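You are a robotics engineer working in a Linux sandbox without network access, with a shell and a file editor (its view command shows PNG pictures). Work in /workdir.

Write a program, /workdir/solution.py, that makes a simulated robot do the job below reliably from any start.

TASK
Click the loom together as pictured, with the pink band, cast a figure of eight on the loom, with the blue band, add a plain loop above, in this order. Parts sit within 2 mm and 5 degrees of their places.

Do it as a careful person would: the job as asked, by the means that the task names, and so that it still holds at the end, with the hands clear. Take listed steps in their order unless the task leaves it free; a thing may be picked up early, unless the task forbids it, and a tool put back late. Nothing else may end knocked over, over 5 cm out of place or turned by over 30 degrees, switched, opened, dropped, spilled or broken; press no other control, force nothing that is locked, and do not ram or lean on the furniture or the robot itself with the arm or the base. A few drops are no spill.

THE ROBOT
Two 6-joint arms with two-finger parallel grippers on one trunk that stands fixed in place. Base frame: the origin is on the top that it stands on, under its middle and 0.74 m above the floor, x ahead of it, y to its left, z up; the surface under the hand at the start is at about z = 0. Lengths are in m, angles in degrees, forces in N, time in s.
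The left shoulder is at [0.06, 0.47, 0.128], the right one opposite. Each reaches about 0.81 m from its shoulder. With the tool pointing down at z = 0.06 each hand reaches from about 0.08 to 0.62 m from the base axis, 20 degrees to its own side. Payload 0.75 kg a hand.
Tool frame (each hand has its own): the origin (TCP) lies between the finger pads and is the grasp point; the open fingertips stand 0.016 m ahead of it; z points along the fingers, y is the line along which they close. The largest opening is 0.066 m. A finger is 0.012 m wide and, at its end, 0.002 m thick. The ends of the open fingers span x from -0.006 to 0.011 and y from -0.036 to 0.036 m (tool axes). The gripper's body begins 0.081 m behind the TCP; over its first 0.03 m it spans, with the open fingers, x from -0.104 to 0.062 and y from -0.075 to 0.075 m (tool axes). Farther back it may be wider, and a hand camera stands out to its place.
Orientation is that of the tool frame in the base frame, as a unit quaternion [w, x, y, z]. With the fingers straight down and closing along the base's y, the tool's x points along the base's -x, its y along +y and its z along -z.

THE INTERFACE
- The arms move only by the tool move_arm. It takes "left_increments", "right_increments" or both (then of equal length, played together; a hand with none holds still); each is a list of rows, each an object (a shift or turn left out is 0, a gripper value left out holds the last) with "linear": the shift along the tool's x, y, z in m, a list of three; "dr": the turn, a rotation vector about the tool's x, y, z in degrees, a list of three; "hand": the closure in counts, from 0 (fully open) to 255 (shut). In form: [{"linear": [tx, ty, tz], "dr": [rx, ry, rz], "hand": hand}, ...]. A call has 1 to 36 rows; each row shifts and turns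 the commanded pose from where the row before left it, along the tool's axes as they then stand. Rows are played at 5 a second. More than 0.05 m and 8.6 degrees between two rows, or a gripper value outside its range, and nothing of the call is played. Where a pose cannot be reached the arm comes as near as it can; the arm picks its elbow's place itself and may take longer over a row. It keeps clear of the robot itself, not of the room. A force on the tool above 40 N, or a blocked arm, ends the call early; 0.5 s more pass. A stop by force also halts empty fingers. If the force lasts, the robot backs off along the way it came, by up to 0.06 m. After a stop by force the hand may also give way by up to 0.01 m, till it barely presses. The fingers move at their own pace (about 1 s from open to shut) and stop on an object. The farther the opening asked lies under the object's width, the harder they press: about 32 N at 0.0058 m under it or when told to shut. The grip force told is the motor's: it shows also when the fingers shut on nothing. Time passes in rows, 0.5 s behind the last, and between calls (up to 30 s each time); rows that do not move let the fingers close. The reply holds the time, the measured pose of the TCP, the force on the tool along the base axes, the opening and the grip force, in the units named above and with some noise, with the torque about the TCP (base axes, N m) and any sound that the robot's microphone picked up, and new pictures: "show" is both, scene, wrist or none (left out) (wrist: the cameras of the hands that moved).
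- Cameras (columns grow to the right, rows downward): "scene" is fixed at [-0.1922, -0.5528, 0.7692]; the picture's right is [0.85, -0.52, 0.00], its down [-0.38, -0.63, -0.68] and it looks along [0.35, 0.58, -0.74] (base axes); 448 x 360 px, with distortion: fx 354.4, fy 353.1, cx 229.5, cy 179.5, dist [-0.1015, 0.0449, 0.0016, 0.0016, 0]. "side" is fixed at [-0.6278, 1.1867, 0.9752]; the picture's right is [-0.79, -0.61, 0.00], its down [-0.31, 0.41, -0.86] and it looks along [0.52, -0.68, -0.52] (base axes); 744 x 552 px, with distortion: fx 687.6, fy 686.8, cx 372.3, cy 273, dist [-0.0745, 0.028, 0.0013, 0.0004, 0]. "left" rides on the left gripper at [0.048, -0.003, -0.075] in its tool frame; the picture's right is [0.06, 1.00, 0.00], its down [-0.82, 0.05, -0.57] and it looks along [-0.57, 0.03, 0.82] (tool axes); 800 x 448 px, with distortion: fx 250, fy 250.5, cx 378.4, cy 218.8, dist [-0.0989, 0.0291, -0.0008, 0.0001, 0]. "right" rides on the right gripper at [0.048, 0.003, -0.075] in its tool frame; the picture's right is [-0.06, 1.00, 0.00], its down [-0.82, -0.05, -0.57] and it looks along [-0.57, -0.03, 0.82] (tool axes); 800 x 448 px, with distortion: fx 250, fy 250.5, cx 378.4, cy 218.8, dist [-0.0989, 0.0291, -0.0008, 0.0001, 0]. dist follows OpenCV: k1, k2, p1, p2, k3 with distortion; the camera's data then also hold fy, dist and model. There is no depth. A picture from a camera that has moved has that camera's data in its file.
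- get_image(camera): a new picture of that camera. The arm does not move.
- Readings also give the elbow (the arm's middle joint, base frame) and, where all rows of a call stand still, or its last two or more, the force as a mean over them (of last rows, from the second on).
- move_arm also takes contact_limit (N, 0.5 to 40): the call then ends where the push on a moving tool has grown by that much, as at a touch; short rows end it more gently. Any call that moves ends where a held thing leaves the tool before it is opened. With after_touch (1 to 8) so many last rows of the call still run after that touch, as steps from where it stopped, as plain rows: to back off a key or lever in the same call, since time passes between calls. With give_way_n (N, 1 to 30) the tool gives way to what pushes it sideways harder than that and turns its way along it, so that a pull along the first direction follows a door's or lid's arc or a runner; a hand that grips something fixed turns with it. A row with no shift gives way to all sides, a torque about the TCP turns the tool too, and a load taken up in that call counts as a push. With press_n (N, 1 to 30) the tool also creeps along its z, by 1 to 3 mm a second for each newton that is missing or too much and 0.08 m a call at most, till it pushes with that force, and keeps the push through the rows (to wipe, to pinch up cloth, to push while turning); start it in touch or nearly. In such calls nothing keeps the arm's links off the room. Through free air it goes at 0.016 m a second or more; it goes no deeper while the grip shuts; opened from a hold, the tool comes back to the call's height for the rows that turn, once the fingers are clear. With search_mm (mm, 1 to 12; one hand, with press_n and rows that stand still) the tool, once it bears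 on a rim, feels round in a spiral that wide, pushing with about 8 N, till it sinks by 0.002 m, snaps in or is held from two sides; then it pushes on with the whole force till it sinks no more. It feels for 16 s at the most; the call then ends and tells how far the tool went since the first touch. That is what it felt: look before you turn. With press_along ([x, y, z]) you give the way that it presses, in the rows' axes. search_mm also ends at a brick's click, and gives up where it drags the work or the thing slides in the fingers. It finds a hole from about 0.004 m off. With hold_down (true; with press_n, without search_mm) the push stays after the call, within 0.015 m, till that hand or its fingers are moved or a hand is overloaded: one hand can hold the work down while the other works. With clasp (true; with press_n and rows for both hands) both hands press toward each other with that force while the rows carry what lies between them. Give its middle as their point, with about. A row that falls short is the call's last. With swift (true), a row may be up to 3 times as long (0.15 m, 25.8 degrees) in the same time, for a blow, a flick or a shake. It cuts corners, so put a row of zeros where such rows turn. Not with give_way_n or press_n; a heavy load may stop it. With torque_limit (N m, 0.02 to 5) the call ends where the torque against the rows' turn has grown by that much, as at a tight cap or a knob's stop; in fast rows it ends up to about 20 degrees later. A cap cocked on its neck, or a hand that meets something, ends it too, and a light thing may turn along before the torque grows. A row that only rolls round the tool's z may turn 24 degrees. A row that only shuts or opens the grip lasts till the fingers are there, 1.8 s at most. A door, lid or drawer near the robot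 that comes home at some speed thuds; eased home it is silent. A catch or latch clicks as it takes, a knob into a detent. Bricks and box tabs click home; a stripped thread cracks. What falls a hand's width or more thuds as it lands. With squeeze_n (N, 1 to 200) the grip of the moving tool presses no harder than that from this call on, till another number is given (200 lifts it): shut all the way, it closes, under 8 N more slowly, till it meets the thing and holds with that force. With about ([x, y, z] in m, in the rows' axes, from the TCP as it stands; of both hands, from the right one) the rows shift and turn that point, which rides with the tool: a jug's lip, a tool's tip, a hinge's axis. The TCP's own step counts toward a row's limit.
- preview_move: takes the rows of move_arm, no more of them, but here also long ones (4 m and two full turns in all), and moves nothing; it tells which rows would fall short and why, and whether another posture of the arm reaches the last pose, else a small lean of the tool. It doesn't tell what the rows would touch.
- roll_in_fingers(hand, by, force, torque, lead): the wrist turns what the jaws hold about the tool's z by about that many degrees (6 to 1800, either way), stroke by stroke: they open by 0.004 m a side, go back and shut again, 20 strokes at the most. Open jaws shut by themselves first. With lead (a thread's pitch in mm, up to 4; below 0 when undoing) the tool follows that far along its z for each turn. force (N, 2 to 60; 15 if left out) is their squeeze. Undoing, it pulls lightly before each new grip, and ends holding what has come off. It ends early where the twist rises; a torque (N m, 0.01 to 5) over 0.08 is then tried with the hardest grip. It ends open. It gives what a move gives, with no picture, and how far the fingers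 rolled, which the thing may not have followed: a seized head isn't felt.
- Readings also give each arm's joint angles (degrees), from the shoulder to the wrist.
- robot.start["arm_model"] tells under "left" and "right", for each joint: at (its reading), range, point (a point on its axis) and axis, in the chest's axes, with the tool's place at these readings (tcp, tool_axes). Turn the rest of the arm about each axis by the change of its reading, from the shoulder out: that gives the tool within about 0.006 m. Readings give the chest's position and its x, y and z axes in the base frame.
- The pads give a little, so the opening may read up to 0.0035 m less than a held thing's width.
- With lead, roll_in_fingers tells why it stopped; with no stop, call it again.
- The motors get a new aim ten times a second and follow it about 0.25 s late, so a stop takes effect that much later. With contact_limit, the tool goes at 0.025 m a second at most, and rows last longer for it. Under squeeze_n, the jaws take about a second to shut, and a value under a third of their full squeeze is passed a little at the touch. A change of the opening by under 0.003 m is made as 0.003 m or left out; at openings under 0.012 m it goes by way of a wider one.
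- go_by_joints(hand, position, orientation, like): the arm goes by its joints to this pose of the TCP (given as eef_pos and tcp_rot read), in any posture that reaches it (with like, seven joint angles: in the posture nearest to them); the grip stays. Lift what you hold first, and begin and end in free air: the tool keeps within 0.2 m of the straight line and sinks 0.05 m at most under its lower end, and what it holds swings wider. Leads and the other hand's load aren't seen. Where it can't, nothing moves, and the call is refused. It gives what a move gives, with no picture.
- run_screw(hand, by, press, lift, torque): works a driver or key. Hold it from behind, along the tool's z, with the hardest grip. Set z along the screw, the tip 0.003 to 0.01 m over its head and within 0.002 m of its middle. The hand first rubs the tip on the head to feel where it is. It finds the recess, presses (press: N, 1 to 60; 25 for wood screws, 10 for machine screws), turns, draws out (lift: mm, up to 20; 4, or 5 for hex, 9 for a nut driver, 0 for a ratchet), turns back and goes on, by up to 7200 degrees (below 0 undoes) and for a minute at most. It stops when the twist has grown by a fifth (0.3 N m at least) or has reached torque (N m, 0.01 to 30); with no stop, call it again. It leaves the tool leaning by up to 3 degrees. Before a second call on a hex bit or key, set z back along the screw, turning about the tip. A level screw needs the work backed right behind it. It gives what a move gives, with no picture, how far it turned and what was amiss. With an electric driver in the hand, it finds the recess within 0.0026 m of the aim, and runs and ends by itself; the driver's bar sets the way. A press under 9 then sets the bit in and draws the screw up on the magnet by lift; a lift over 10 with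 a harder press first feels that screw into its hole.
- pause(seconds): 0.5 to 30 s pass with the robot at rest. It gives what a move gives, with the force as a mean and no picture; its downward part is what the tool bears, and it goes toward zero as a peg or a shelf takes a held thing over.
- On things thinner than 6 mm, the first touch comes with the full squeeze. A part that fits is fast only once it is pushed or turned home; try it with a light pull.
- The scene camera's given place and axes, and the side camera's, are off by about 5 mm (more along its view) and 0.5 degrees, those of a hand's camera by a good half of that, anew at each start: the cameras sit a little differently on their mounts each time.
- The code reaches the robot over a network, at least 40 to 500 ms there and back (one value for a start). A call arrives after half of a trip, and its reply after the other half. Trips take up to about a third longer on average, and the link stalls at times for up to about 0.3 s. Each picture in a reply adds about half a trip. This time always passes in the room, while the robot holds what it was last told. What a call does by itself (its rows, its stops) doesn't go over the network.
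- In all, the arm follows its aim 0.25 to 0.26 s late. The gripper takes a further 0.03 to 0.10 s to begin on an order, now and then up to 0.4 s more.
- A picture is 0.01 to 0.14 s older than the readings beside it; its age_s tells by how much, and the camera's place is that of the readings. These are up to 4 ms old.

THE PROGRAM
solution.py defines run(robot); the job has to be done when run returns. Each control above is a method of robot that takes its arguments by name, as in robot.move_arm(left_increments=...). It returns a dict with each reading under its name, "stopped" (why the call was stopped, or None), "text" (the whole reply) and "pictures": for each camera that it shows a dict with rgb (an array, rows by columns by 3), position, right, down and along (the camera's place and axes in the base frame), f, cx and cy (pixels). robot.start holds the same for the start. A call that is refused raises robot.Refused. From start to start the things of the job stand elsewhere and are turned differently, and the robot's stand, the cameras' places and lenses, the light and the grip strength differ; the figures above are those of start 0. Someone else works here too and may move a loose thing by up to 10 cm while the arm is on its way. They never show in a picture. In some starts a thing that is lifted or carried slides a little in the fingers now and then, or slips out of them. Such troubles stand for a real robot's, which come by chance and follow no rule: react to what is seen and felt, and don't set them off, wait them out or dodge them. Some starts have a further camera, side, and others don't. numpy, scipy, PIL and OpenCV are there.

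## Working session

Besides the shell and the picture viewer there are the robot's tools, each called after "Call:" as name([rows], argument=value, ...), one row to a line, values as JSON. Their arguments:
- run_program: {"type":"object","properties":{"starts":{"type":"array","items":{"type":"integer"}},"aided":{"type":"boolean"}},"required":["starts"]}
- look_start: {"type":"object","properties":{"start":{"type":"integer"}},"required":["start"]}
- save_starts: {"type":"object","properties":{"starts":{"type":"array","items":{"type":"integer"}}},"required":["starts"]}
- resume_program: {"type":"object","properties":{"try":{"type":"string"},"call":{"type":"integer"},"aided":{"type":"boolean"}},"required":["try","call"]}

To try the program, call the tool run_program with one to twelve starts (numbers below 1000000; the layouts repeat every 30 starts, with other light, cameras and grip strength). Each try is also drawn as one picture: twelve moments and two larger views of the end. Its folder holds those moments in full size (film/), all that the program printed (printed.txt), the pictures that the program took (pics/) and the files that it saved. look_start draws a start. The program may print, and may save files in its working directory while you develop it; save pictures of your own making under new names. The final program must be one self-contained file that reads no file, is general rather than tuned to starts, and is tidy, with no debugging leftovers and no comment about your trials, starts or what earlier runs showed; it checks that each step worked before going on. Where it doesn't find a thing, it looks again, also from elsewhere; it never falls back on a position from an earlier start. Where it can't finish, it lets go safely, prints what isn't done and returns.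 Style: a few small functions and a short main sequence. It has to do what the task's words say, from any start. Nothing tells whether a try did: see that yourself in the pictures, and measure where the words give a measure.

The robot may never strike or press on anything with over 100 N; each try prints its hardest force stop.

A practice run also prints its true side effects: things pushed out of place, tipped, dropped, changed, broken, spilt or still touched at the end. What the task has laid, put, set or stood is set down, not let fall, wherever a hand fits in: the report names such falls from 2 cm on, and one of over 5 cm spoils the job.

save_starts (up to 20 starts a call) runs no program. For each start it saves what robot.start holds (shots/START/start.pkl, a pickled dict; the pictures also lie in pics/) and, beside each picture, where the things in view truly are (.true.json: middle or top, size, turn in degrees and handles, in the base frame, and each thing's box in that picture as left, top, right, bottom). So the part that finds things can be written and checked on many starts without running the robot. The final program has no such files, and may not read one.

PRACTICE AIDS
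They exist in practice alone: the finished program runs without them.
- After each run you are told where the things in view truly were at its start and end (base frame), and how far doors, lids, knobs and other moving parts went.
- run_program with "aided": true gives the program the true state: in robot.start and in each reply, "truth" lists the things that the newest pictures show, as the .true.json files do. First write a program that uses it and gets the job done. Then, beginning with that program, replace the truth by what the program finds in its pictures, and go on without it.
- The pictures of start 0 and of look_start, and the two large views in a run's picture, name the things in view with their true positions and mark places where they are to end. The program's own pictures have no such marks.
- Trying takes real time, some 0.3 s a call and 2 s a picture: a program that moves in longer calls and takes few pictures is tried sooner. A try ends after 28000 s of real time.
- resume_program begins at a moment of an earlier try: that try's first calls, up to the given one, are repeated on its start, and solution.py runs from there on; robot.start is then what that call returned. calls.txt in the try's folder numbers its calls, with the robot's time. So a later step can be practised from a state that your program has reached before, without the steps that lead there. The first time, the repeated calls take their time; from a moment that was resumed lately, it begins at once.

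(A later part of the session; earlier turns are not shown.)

```bash
cd /workdir; cat src/45_search.py; cat src/30_arm.py
```

```text
# ---------------------------------------------------------------- the parts as they are found and held

# The tool's pose on a part, the opening to come with, the width to expect and the squeeze.
Grip = namedtuple('Grip', 'pose opening width squeeze')
# About how high a part rests that has fallen on the board.
PERCH = 0.012


def reach_down(lean, yaw):
    """The tool's pose round the lowest point of its fingertips, leaning about the line along which they close."""
    corner = TIP + np.array([(lean != 0) + 4.5 * np.sign(lean), 0, 0]) * MM
    return turn('z', yaw) @ turn('y', -lean) @ DOWN @ shift(*-corner)


def upright(pose):
    return pose[2, 2] > 0.7


def resting(pose, across, spin):
    """The doubt about a part that rests on the table: it may only shift along it and spin."""
    up = abs(pose[2, :3]).round()
    return np.r_[across * (1 - up), spin * up] + 0.02


def best_of(scene, kind, level, raised, least):
    """Of rows of scores and poses, one for each way to lie, the best pose in the best row; None if it scores too low.

    A pose counts unless it is inside the board; in the raised rows, it also has to be off the table.
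    """
    def possible(pose):
        middle = kind(pose).middle
        return middle[2] > on_map(scene.fixed, middle[None])[0] - 5 * MM

    def lifted(pose):
        points = carry(pose, kind.hull * [0.9, 0.9, 1])
        sunk = np.minimum(on_map(scene.fixed, points), PERCH) - points[:, 2]
        return shift(z=np.clip(sunk.max(), 0, 5 * MM)) @ pose

    rows = [[(score, pose) for score, pose in row if pose is not None and possible(pose)] for row in level]
    rows += [[(score, lifted(pose)) for score, pose in row if pose is not None and kind(pose).raised] for row in raised]
    best = max(rows, key=lambda fits: sum(score for score, _ in fits))
    score, pose = max(best, key=lambda fit: fit[0], default=(0, None))
    return pose if score > least else None


class Part:
    """A loose or seated part; its frame is in the middle of its underside, with x along it.

    Each kind tells its hull, the poses that it rests in, the grips that seat it (home) or only move it (spare), how
    high over its seat it is lined up (lead_in) and within how many mm (play), the yaws at which it may sit (ways),
    and where the fingertips press it home (crown).
    """

    def __init__(self, pose):
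        self.pose = pose

    @property
    def middle(self):
        return carry(self.pose, self.hull.mean(0))

    @property
    def floor(self):
        return carry(self.pose, self.hull)[:, 2].min()

    @property
    def raised(self):
        """Whether one end at least is off the table."""
        return self.floor + abs(self.pose[2, 0]) * np.ptp(self.hull[:, 0]) > 5 * MM

    def doubt(self):
        return np.array([2, 2, 1.5, 3, 2, 3]) if self.raised else resting(self.pose, 2, 3)

    def backwards(self, view, pose):
        """Whether a picture from over the board shows the part to point the other way than this pose does."""
        return False

    def grips(self, pose):
        """The grips that come from above and do not reach under the part."""
        floor = carry(pose, self.hull)[:, 2].min() - 0.3 * MM
        return [grip for grip in self.home_grips + self.spare_grips if (pose @ grip.pose)[2, 2] < -0.57
                and carry(pose @ grip.pose, finger_points(grip.opening))[:, 2].min() > floor]


def round_cross(roll, depth):
    """A frame rolled about a cross piece's middle line, so many mm beyond it."""
    return shift(z=4.4 * MM) @ turn('x', roll) @ shift(z=-depth * MM)


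class Cross(Part):
    name, clear = 'cross piece', False
    hull = mirrored([(x, 7, z) for x in (10, 21) for z in (0, 8.8)])
    rests = [shift(z=height * MM) @ turn('x', roll) @ shift(z=-4.4 * MM)
             for roll, height in ((0, 4.4), (90, 7), (-90, 7), (180, 4.4))]
    home_grips = [Grip(shift(z=5.5 * MM) @ reach_down(0, yaw), 0.026, 0.013, 200) for yaw in (0, 180)]
    # Leaning, by its sides or its studs.
    spare_grips = [Grip(shift(z=z * MM) @ reach_down(lean, yaw + way), opening, width, 15) for z, way, opening, width
                   in ((1.5, 0, 0.024, 0.013), (1.5, 90, 0.05, 0.04), (6.5, 0, 0.024, 0.013))
                   for lean in (0, 30, -30) for yaw in (0, 180)]
    # By its tabs, at a slant that lets it be tipped over.
    spare_grips += [Grip(round_cross(roll + yaw / 30, depth) @ reach_down(0, yaw), 0.052, 0.04, 15)
                    for depth, rolls in ((4.5, (45, -45)), (1.5, (135, -135))) for roll in rolls for yaw in (90, -90)]
    # By its top and underside, as it lies on a side.
    spare_grips += [Grip(round_cross(roll, 3) @ reach_down(lean, yaw), 0.022, 0.008, 15)
                    for roll in (90, -90) for lean in (0, 30, -30) for yaw in (0, 180)]
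    lead_in, play, ways = 3 * MM, 0.9, (0, 180)
    crown, crown_width = (0, 0, 8.85 * MM), 0.016

    @staticmethod
    def fit(view, guess, doubt):
        return fit_cross(view, guess, doubt)

    @staticmethod
    def spot(scene, views):
        """Level frames where these pictures hint at a piece, those seen from nearest first."""
        known = [part.pose for part in scene.parts(Cross)]
        hints = [(norm((view.pose - place)[:3, 3]), place) for view in views
                 for place in spot_crosses(view, purple_patches(view, known), 4 * MM)]
        hints.sort(key=lambda hint: hint[0])
        return [place for _, place in hints if on_map(scene.fixed, place[None, :3, 3]) < 0.03]

    @staticmethod
    def recognise(scene, views, place):
        """The pose of the piece that these pictures show near a place, on whichever face it lies; or None."""
        def distance(spot):
            return norm((spot - place)[:2, 3])

        def sights(floor):
            for view, patches in pictures:
                spots = sorted(spot_crosses(view, patches, floor + 4 * MM), key=distance)
                yield from ((view, patches, shift(z=-4 * MM) @ spot) for spot in spots[:1] if distance(spot) < 0.045)

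        def scored(view, patches, pose):
            if pose is None:
                return 0, None
            model = painted(view, pose, CROSS_SOLIDS) & (patches >= 0)
            seen = np.isin(patches, patches[model]) & (patches > 0)
            return (model & seen).sum() / max((model | seen).sum(), 1), pose

        def on_table(rest):
            for view, patches, spot in sights(0):
                pose = fit_cross(view, spot @ rest, [8, 8, 8, 2, 2, 2] + resting(rest, 0, 8))
                if pose is not None:
                    pose = fit_cross(view, flat(*Cross(pose).middle[:2], yaw_of(pose)) @ rest, resting(rest, 5, 5))
                yield scored(view, patches, pose)

        def on_board(roll, start):
            pose = start @ round_cross(roll, 4.4)
            for view, patches, _ in perched * 3:
                pose = None if pose is None else fit_cross(view, pose, [2, 2, 2, 5, 5, 6])
                yield scored(view, patches, pose)

        pictures = [(view, purple_patches(view, [part.pose for part in scene.parts(Cross)])) for view in views]
        perched = list(sights(PERCH + 3 * MM)) if scene.near_board(place[:3, 3]) else []
        level = [list(on_table(rest)) for rest in Cross.rests]
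        raised = [list(on_board(roll, spot))[-len(perched):]
                  for roll in (0, 20, -20, 90, -90, 180) for _, _, spot in perched]
        say('  recognise', [v.name for v, _, _ in sights(0)], [[round(float(c), 2) for c, _ in t] for t in level + raised])  #DBG
        return best_of(scene, Cross, level, raised, 0.76)


class Bar(Part):
    name, clear = 'peg bar', True
    hull = mirrored([(x, 4.4, z) for x in (10, 32, 54) for z in (0, PEG_TOP)])
    rests = [ON_ITS_SIDE, ON_ITS_SIDE @ turn('z', 180), np.eye(4)]
    home_grips = [Grip(shift(z=2 * MM) @ reach_down(0, yaw), 0.022, 0.008, 200) for yaw in (0, 180)]
    # Round two neighbouring pegs, with the fingers' lowest point on the table as the bar lies.
    spare_grips = [Grip(inv(rest) @ shift(along * MM, -4.5 * MM, 0.5 * MM) @ reach_down(lean, yaw), 0.034, 0.025, 15)
                   for rest in rests[:2] for slants in (((47, 90), (-42, -90), (0, 90), (0, -90)), ((-15, 90),))
                   for along in (0, -20, 20, -40, 40) for lean, yaw in slants]
    lead_in, play, ways = 6.5 * MM, 1.3, (0,)
    crown, crown_width = (10 * MM, 0, PEG_TOP * MM), 0.0

    @staticmethod
    def fit(view, guess, doubt):
        contrast, pose = fit_bar([view], guess, doubt, 10 * (doubt[0] > 3))
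        view.count = round(contrast, 3)  #DBG
        return pose if contrast > 0.14 else None

    def backwards(self, view, pose):
        say('  gap', round(float(gap_ahead(view, pose)), 2), round((inv(pose) @ view.pose)[0, 3] / MM))  #DBG
        return gap_ahead(view, pose) < 0

    @staticmethod
    def spot(scene, views):
        """Level frames where these pictures hint at a bar: on the table, the clearest first, then on the loom."""
        def unexplained(view):
            parts = [part for part in scene.parts(Part) if carry(inv(view.pose), part.middle)[2] > 0.08]
            hulls = [carry(part.pose, part.hull * [1.05, 1.2, 1.05]) for part in parts]
            return view.sparkle * ~painted(view, np.eye(4), hulls)

        unknown = open_table(views) & ~ndimage.binary_dilation(scene.heights > 0)
        combs = spot_combs(mapped(views, lambda view: view.sparkle, 4.5 * MM), unknown, MAP_STEP)
        yield from (flat(*MAP[cell][:2], yaw) for score, cell, yaw in combs if score > 0.1)
        for view in views[:2] if scene.seated else []:
            combs = spot_combs(mapped([view], unexplained, PERCH + 6 * MM), scene.near_board(MAP), MAP_STEP)
            yield from (flat(*MAP[cell][:2], yaw) for _, cell, yaw in combs[:1])

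    @staticmethod
    def recognise(scene, views, place):
        """The pose of the bar that these pictures show near a place, lying or standing; or None.

        Less is asked of a lying bar, which shows more faintly, and more of a pose on which the pictures disagree.
        """
        def on_table(guess):
            fits = [fit_bar([view], guess, resting(guess, 5, 3)) for view in views]
            apart = np.ptp([Bar(pose).middle @ place[:3, 1] for _, pose in fits] or [0]) > 10 * MM
            return [(score + 0.03 * (not upright(guess)) - 0.05 * apart, pose) for score, pose in fits]

        def on_board(roll):
            fit = 0, place @ shift(z=PERCH + 7 * MM) @ turn('x', roll) @ shift(z=-PEG_TOP / 2 * MM)
            for doubt in ([5, 5, 5, 10, 4, 4], [5, 3, 3, 12, 3, 3], [3, 2, 2, 8, 2, 2]):
                fit = fit_bar(views, fit[1], doubt)
            return [fit] * len(views)

        guesses = [place @ flat(0, aside * MM, yaw) @ ON_ITS_SIDE for aside, yaw in ((0, 0), (0, 180), (14, 180))]
        guesses += [place @ shift(0, aside * MM) for aside in (7, -4)]
        level, raised = [on_table(guess) for guess in guesses], []
        if views and scene.near_board(place[:3, 3]) and best_of(scene, Bar, level, [], 0.33) is None:
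            raised = [on_board(roll) for roll in (0, 50, -50, 85, -85, 110, -110)]
        say('  recognise', [v.name for v in views], [[round(float(c), 2) for c, _ in t] for t in level], [round(float(t[0][0]), 2) for t in raised])  #DBG
        return best_of(scene, Bar, level, raised, 0.2)


def enter_part(scene, kind, pose, last):
    """Enter a part as loose, unless it is known.

    Its ends look alike: it is taken to lie on the side, or else to point the way, that it did in its last pose.
    """
    ways = pose, pose @ turn('z', 180)
    part = kind(max(ways, key=lambda way: 2 * way[2, :2] @ last[2, :2] + way[:3, 0] @ last[:3, 0]))
    room = np.ptp(kind.hull, axis=0) / 2 + 3 * MM
    if all((abs((part.middle - other.middle) @ other.pose[:3, :3]) > room).any() for other in scene.parts(kind)):
        scene.loose.append(part)
        scene.map_parts()


def follow_hints(scene, kind, views, last, tried):
    """Enter the parts of a kind that these pictures hint at, each once it is recognised in them or in closer ones."""
    half, most = kind.hull[:, :2].max(0) / MM, len(tried) + 8 - len(scene.parts(kind))
    for place in kind.spot(scene, views):
        if all((abs(step_between(other, place)[:2]) > [1.8 * half[0], 16]).any() for other in tried):
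            tried.append(place)
            pose = None if kind.clear else kind.recognise(scene, views, place)
            if pose is None or not upright(pose) or scene.near_board(pose[:3, 3]):
                pose = kind.recognise(scene, scene.views_across(place, 0.165, half + 8), place)
            say('  hint', place[:2, 3] / MM, round(yaw_of(place)), None if pose is None else (kind(pose).middle / MM, round(yaw_of(pose)), pose[2, :3]))  #DBG
            if pose is not None:
                enter_part(scene, kind, pose, last)
        if len(scene.parts(kind)) == 4 or len(tried) == most:
            break


def search(scene, kind, last, views=()):
    """Find the missing parts of a kind: in these pictures, else round the last pose of one, else outward from there."""
    grid = [np.array(spot) for spot in product((0.0, 0.2, 0.4), (-0.4, -0.2, 0.0, 0.2, 0.4))]
    spots, tried = [last[:2, 3]] + sorted(grid, key=lambda spot: norm(spot - last[:2, 3])), []
    while len(scene.parts(kind)) < 4 and (views or spots):
        say(' search', spots[:1])  #DBG
        follow_hints(scene, kind, views or scene.views_across(flat(*spots.pop(0), 0), 0.25, (60, 60)), last, tried)
        views = ()

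# ---------------------------------------------------------------- arms

# The left arm's build; the right one is its mirror image.
SHOULDER = np.array([0.06, 0.47, 0.128])
UPPER_ARM = np.array([0.05955, 0.0, 0.3])
FOREARM, HAND = 0.3, 0.2
# Per joint: its range, the slack that friction leaves it, its stiffness, and the step under which it is left at rest.
JOINT_LOW = np.array([-170, -100, 16, -170, 8, -171])
JOINT_HIGH = np.array([170, 66, 174, 170, 121, 171])
SLACK = np.array([0.12, 0.95, 0.45, 0.12, 0.18, 0.2])
STIFFNESS = np.array([4, 6, 6, 1.5, 2.7, 1])
STILL = np.array([0.025, 0.03, 0.03, 0.05, 0.05, 0.1])
# The widest opening, the upward force that counts as a touch, and the middle of the fingers' ends.
FULL_OPEN, TOUCH = 0.066, 4.0
TIP = np.array([2.5, 0.0, 15.3]) * MM

# Outermost points of the hand behind the fingers (tool axes, mm).
HAND_HULL = np.array([[x, y, z] for x in (-25, 25) for y in (-75, 0, 75) for z in (-81, -111)]
                     + [[x, y, z] for x, z in ((-104, -100), (-80, -88), (-100, -135)) for y in (-23, 23)]
                     + [[x, y, z] for x, z in ((62, -75), (48, -66)) for y in (-10, 10)]
                     + [[x, y, z] for x in (-35, 35) for y in (-35, 35) for z in (-150, -225)]) * MM
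NOTHING = np.zeros((0, 3))


class Arm:
    """One arm: its calibrated kinematics, and motion that makes up for its joints' friction."""

    def __init__(self, robot, side):
        self.robot, self.side, self.sign = robot, side, 1 if side == 'left' else -1
        self.shoulder = SHOULDER * [1, self.sign, 1]
        self.offsets = np.zeros(6)
        self.stand = self.tweak = np.eye(4)
        self.table_tint = np.zeros(2)
        self.load, self.snapped = NOTHING, False
        self.read(robot.start)
        self.aim, self.slack = self.joints.copy(), SLACK
        self.sense, self.driven = np.zeros(6), np.zeros(6, bool)
        picture = robot.start['pictures'][side]
        camera = shift(*picture['position'])
        camera[:3, :3] = Rotation.from_matrix(np.c_[picture['right'], picture['down'], picture['along']]).as_matrix()
        self.mount = inv(self.forward(self.joints)) @ camera
        self.open_view = View(self, picture)
        self.open_view.width = FULL_OPEN

    def forward(self, q):
        s = self.sign
        return (shift(*self.shoulder) @ turn('z', -s * q[0]) @ turn('y', q[1]) @ shift(*UPPER_ARM)
                @ turn('y', q[2] - 90) @ shift(FOREARM) @ turn('x', -s * q[3]) @ turn('y', q[4])
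                @ shift(HAND) @ turn('x', -s * q[5]) @ turn('y', 90))

    def backward(self, pose):
        """Joint angles for a tool pose, elbow up; they are NaN out of reach."""
        x, y, z = pose[:3, 3] - HAND * pose[:3, 2] - self.shoulder
        out, upper = np.hypot(x, y), norm(UPPER_ARM)
        cosine = (upper ** 2 + out ** 2 + z ** 2 - FOREARM ** 2) / (2 * upper * np.hypot(out, z))
        if abs(cosine) > 1:
            return np.full(6, np.nan)
        rise = np.arctan2(z, out) + np.arccos(cosine)
        swing, lean, dip = np.degrees([np.arctan2(y, x), np.arctan2(UPPER_ARM[2], UPPER_ARM[0]) - rise,
                                       np.arctan2(upper * np.sin(rise) - z, out - upper * np.cos(rise))])
        wrist = (turn('z', swing) @ turn('y', dip)).T @ pose @ turn('y', -90)
        roll, bend, spin = np.degrees([np.arctan2(wrist[1, 0], -wrist[2, 0]), np.arccos(np.clip(wrist[0, 0], -1, 1)),
                                       np.arctan2(wrist[0, 1], wrist[0, 2])])
        return np.array([-self.sign * swing, lean, 90 + dip - lean, -self.sign * roll, bend, -self.sign * spin])

    def read(self, reply):
        """Take in a reply; the joint readings are rounded, so the tool's position refines them."""
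        self.reply = reply
        joints = np.delete(reply[self.side + '_joint angles'], 2)
        places = np.array([self.forward(joints + step)[:3, 3] for step in np.eye(7, 6, -1) * 0.1]) / MM
        slope = (places[1:] - places[0]) / 0.1
        miss = np.array(reply[self.side + '_eef_pos']) / MM - places[0]
        self.joints = joints + slope @ np.linalg.solve(slope.T @ slope + 4 * np.eye(3), miss)
        self.width = reply[self.side + '_width']
        self.force = np.array(reply.get(self.side + '_mean force', reply[self.side + '_wrist_force']))
        for sound in re.findall(r'\b(snap|pop)\b', reply.get('text', '')):
            self.snapped = sound == 'snap'

    @property
    def pose(self):
        """Where the tool truly is."""
        return self.pose_at(self.joints)

    def pose_at(self, joints):
        return self.tweak @ self.stand @ self.forward(joints + self.offsets)

    def solve(self, pose):
        """The joint readings at which the tool truly has this pose."""
        joints = self.backward(inv(self.tweak @ self.stand) @ pose) - self.offsets
        joints[5] = wrap(joints[5])
        return joints

    def reaches(self, pose, margin=0.0):
        joints = self.solve(pose)
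        return bool(((joints > JOINT_LOW + margin) & (joints < JOINT_HIGH - margin)).all())

    def lifted(self, pose, by):
        """A pose lifted by so much, and drawn toward the middle of the arm's reach as far as that needs."""
        inward = (self.shoulder - pose[:3, 3]) * [1, 1, 0]
        inward *= np.sign(norm(inward) - 0.3) / norm(inward)
        poses = (shift(*inward * back + [0, 0, max(by, 0)]) @ pose for back in np.arange(0, 0.2, 0.005))
        return next((place for place in poses if self.reaches(place)), pose)

    def sees(self, pose, points):
        """Which of these points the camera would see well clear of the open fingers, with the tool at this pose."""
        pixels = self.open_view.project(points, pose @ self.mount)
        return sample(self.open_view.free, pixels[:, None] + [[12, 12], [12, -12], [-12, 12], [-12, -12]]).min(1) > 0.99

    def elbow(self, joints):
        """The corner of the upper arm, which swings out behind the shoulder when the hand comes near."""
        upper_arm = shift(*self.shoulder) @ turn('z', -self.sign * joints[0]) @ turn('y', joints[1])
        return carry(upper_arm, UPPER_ARM * [0, 0, 1])

    def line_to(self, goal, stride=0.03, swing=7.0):
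        """Joint angles along a straight way to the goal that starts and ends gently."""
        start, last = self.pose, self.solve(goal)
        axis = np.cross(start[:3, 2], goal[:3, 2])
        lean = axis / (norm(axis) + 1e-12) * np.degrees(np.arctan2(norm(axis), start[:3, 2] @ goal[:3, 2]))
        lean = np.r_[0, 0, 0, lean @ start[:3, :3]]
        spin = yaw_of(inv(start @ nudge(lean)) @ goal)

        def way(shares):
            joints = np.array([self.solve(shift(*t * (goal - start)[:3, 3]) @ start @ nudge(t * lean)
                                          @ turn('z', t * spin)) for t in shares])
            joints[:, 5] = np.unwrap(np.r_[self.joints[5], joints[:, 5]], period=360)[1:]
            return joints

        if np.isnan(way(np.linspace(0, 1, 9))).any():
            raise Trouble('a place is out of reach')
        spin += self.sign * (way(np.linspace(0, 1, 9))[-1, 5] - last[5])
        count = int(np.ceil(max(norm((goal - start)[:3, 3]) / stride, np.hypot(norm(lean), spin) / swing)))
        joints = way(eased(count))
        if not ((joints > JOINT_LOW - 3) & (joints < JOINT_HIGH + 3)).all():
            raise Trouble('a way is out of reach')
        return joints

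    def play(self, rows, **options):
        """Send rows to the arm, in as many calls as they need."""
        for first in range(0, len(rows), 36):
            extra = options if first + 36 >= len(rows) else {}
            self.read(self.robot.move_arm(**{self.side + '_increments': rows[first:first + 36]}, **extra))
            if self.reply['stopped']:
                self.aim = self.joints.copy()
                raise Trouble('the %s arm was stopped (%s)' % (self.side, self.reply['stopped']))
        return self.reply

    def rows_to(self, aim):
        """Rows that take the motors' aim to these joint angles."""
        step = step_between(self.forward(self.aim), self.forward(aim))
        self.aim = aim
        return rows_for(step, int(np.ceil(max(norm(step[:3]) / 48, norm(step[3:]) / 8.4, 1))))

    def may_go(self, stops):
        """Whether the robot lets the arm go through these joint angles, with their slack, past its own body."""
        stops = [self.aim, *stops] + [stops[-1] + SLACK * [0, lean, 1, 0, 0, 0] for lean in (-1, 1)]
        shares = np.linspace(0, 1, min(36 // (len(stops) - 1), 5), endpoint=False)
        poses = [self.forward(a + share * (b - a)) for a, b in zip(stops, stops[1:]) for share in shares]
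        rows = [rows_for(step_between(a, b), 1)[0] for a, b in zip(poses, poses[1:] + [self.forward(stops[-1])])]
        try:
            return 'fall short' not in self.robot.preview_move(**{self.side + '_increments': rows})['text']
        except self.robot.Refused:
            return False

    def follow(self, way, opening=None):
        """Go through joint angles, each joint's aim leading by the slack that its friction leaves."""
        rows, start, reached, sense = [], self.joints, self.joints, np.zeros(6)
        idle = np.where(self.driven, self.joints, self.aim)
        for joints in way:
            moving = abs(joints - reached) > STILL
            sense = np.where(moving, np.sign(joints - reached), sense)
            reached = np.where(moving, joints, reached)
            rows += self.rows_to(np.where(sense == 0, idle, reached + sense * self.slack))
        if opening is not None:
            rows[0]['hand'] = counts_for(opening)
        self.driven = sense != 0
        self.play(rows + [{}])
        TRACE.append((self.side, start, reached, self.joints, sense, self.sense, self.slack, self.force, len(rows)))  #DBG
        if self.force[2] < TOUCH:
            self.learn_slack(sense, abs(reached - start), (reached - self.joints) * sense)
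        self.sense = np.where(self.driven, sense, self.sense)

    def learn_slack(self, sense, travel, lag):
        """After a free move, learn from each joint's lag how wide its slack is and where its aim lies in it."""
        turned_back = (sense * self.sense < 0) & (travel < 3)
        change = turned_back * np.clip(lag - 0.15 * SLACK, -0.4, 0.4) / 4
        self.slack = np.clip(self.slack + change, SLACK / 2, 1.5 * SLACK)
        lead = np.where(sense == 0, np.clip(self.aim - self.joints, -self.slack, self.slack), sense * self.slack)
        trust = np.where((lag > 0.6 * travel) | (travel.max() > 3), 1, 0.5)
        self.aim = self.aim + trust * (self.joints + lead - self.aim)

    def move(self, goal, stride=0.03, **options):
        self.follow(self.line_to(goal, stride), **options)

    def slope(self):
        """How the tool steps (base axes; mm and degrees) for a degree of each joint."""
        steps = [step_between(self.pose, self.pose_at(self.joints + 0.1 * joint)) / 0.1 for joint in np.eye(6)]
        return np.kron(np.eye(2), self.pose[:3, :3]) @ np.transpose(steps)

    def correction(self, goal, least):
        """The joint steps to a goal near by; shoulder and elbow rest if theirs is under least."""
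        miss = np.kron(np.eye(2), self.pose[:3, :3]) @ step_between(self.pose, goal)
        slope = self.slope()
        for joint in (1, 2):
            slope[:, joint] *= abs(np.linalg.lstsq(slope, miss, rcond=1e-4)[0][joint]) > least[joint - 1]
        return np.linalg.lstsq(slope, miss, rcond=1e-4)[0]

    def settle(self, goal, across, height, tries):
        """Correct until the tool is within so many mm of the goal, across and in height, but never against a touch."""
        for _ in range(tries):
            miss = (self.pose - goal)[:3, 3] / MM
            TRACE.append(('settle', _, miss, step_between(goal, self.pose)[3:]))  #DBG
            if norm(miss[:2]) < across and abs(miss[2]) < height and norm(step_between(goal, self.pose)[3:]) < 1.2:
                break
            if self.force[2] < 2 * TOUCH:
                self.follow([self.joints + self.correction(goal, (0.3, 0.12))])

    def swung_to(self, height):
        """The joint angles with which the shoulder alone brings the tool to this height."""
        joints = self.joints.copy()
        for _ in range(2):
            joints[1] += (height - self.pose_at(joints)[2, 3]) / MM / self.slope()[2, 1]
        return joints

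    def land(self, goal, across, depth=0.0):
        """Come down onto a goal from just over it, and on by some depth, unless the tool touches something before.

        The shoulder lowers the tool only while the other joints keep it within so many mm of its line.
        """
        self.snapped = False
        for count in range(20):
            height = (self.pose - goal)[2, 3]
            if height < 0.6 * MM - depth or self.force[2] > TOUCH or self.snapped:
                break
            landing = self.pose_at(self.swung_to(goal[2, 3]))
            miss = step_between(goal, landing)
            TRACE.append(('land', count, miss, height / MM, self.force))  #DBG
            steps = self.correction(self.pose @ inv(landing) @ goal, (0, 0.2))
            if height < 0.6 * MM or norm(miss * [1, 1, 1, 0.3, 0.3, 0.6]) < across * (1 + count / 10) + height / MM / 4:
                drop = min(0.7 * (height + depth), max(height / 2, 2.5 * MM))
                steps = self.swung_to(self.pose[2, 3] - drop) - self.joints
            elif height / MM - steps[1] * self.slope()[2, 1] > 1.5:
                steps[1] = 0
            self.follow([self.joints + steps])

    def push(self, force):
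        """Bring the force on the tool toward one that is straight up and this strong."""
        torques = np.degrees(self.slope()[:3].T * MM) @ ([0, 0, force] - self.force)
        self.play(self.rows_to(self.aim - torques / STIFFNESS) + [{}] * 3)

    def relax(self):
        """Aim at where the arm is, so that it neither presses nor creeps."""
        self.play(self.rows_to(self.joints.copy()))

    def grip(self, opening, squeeze=200):
        self.play([{'hand': counts_for(opening)}] + [{}] * 2, squeeze_n=squeeze)

    def look(self):
        """A picture from this hand's camera, once the arm has come to rest."""
        view = View(self, self.play([{}], show='wrist')['pictures'][self.side])
        note_view(view)  #DBG
        return view


def rows_for(step, count):
    return [{'linear': ((nudge(step * k / count)[:3, :3].T @ step[:3]) * MM / count).tolist(),
             'dr': (step[3:] / count).tolist()} for k in range(count)]


@lru_cache
def finger_points(opening):
    """Points on the outside of both fingers, from their ends up."""
    return np.array([[x, side * (opening / MM / 2 + inner + 0.4 * up * inner), TIP[2] / MM - up]
                     for up in range(0, 97, 6) for x in (-1.5 - 0.36 * up, 2.5, 6.5 + 0.21 * up)
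                     for side in (-1, 1) for inner in (0, 0.5, 1)]) * MM


def eased(count):
    """Shares of a way of so many full steps that starts and ends gently."""
    speeds = np.r_[0.5, np.ones(count), 0.5] if count > 1 else np.ones(1)
    return np.cumsum(speeds) / speeds.sum()


def way_through(stops):
    """Joint angles in small steps through these stops."""
    lengths = np.r_[0, np.cumsum((abs(np.diff(stops, axis=0)) / [4, 4, 5, 7, 7, 7]).max(1) + 1e-6)]
    shares = eased(int(np.ceil(lengths[-1]))) * lengths[-1]
    return np.transpose([np.interp(shares, lengths, angles) for angles in np.transpose(stops)])


def counts_for(opening):
    return int(np.clip(round(255 * (1 - opening / FULL_OPEN)), 0, 255))
```

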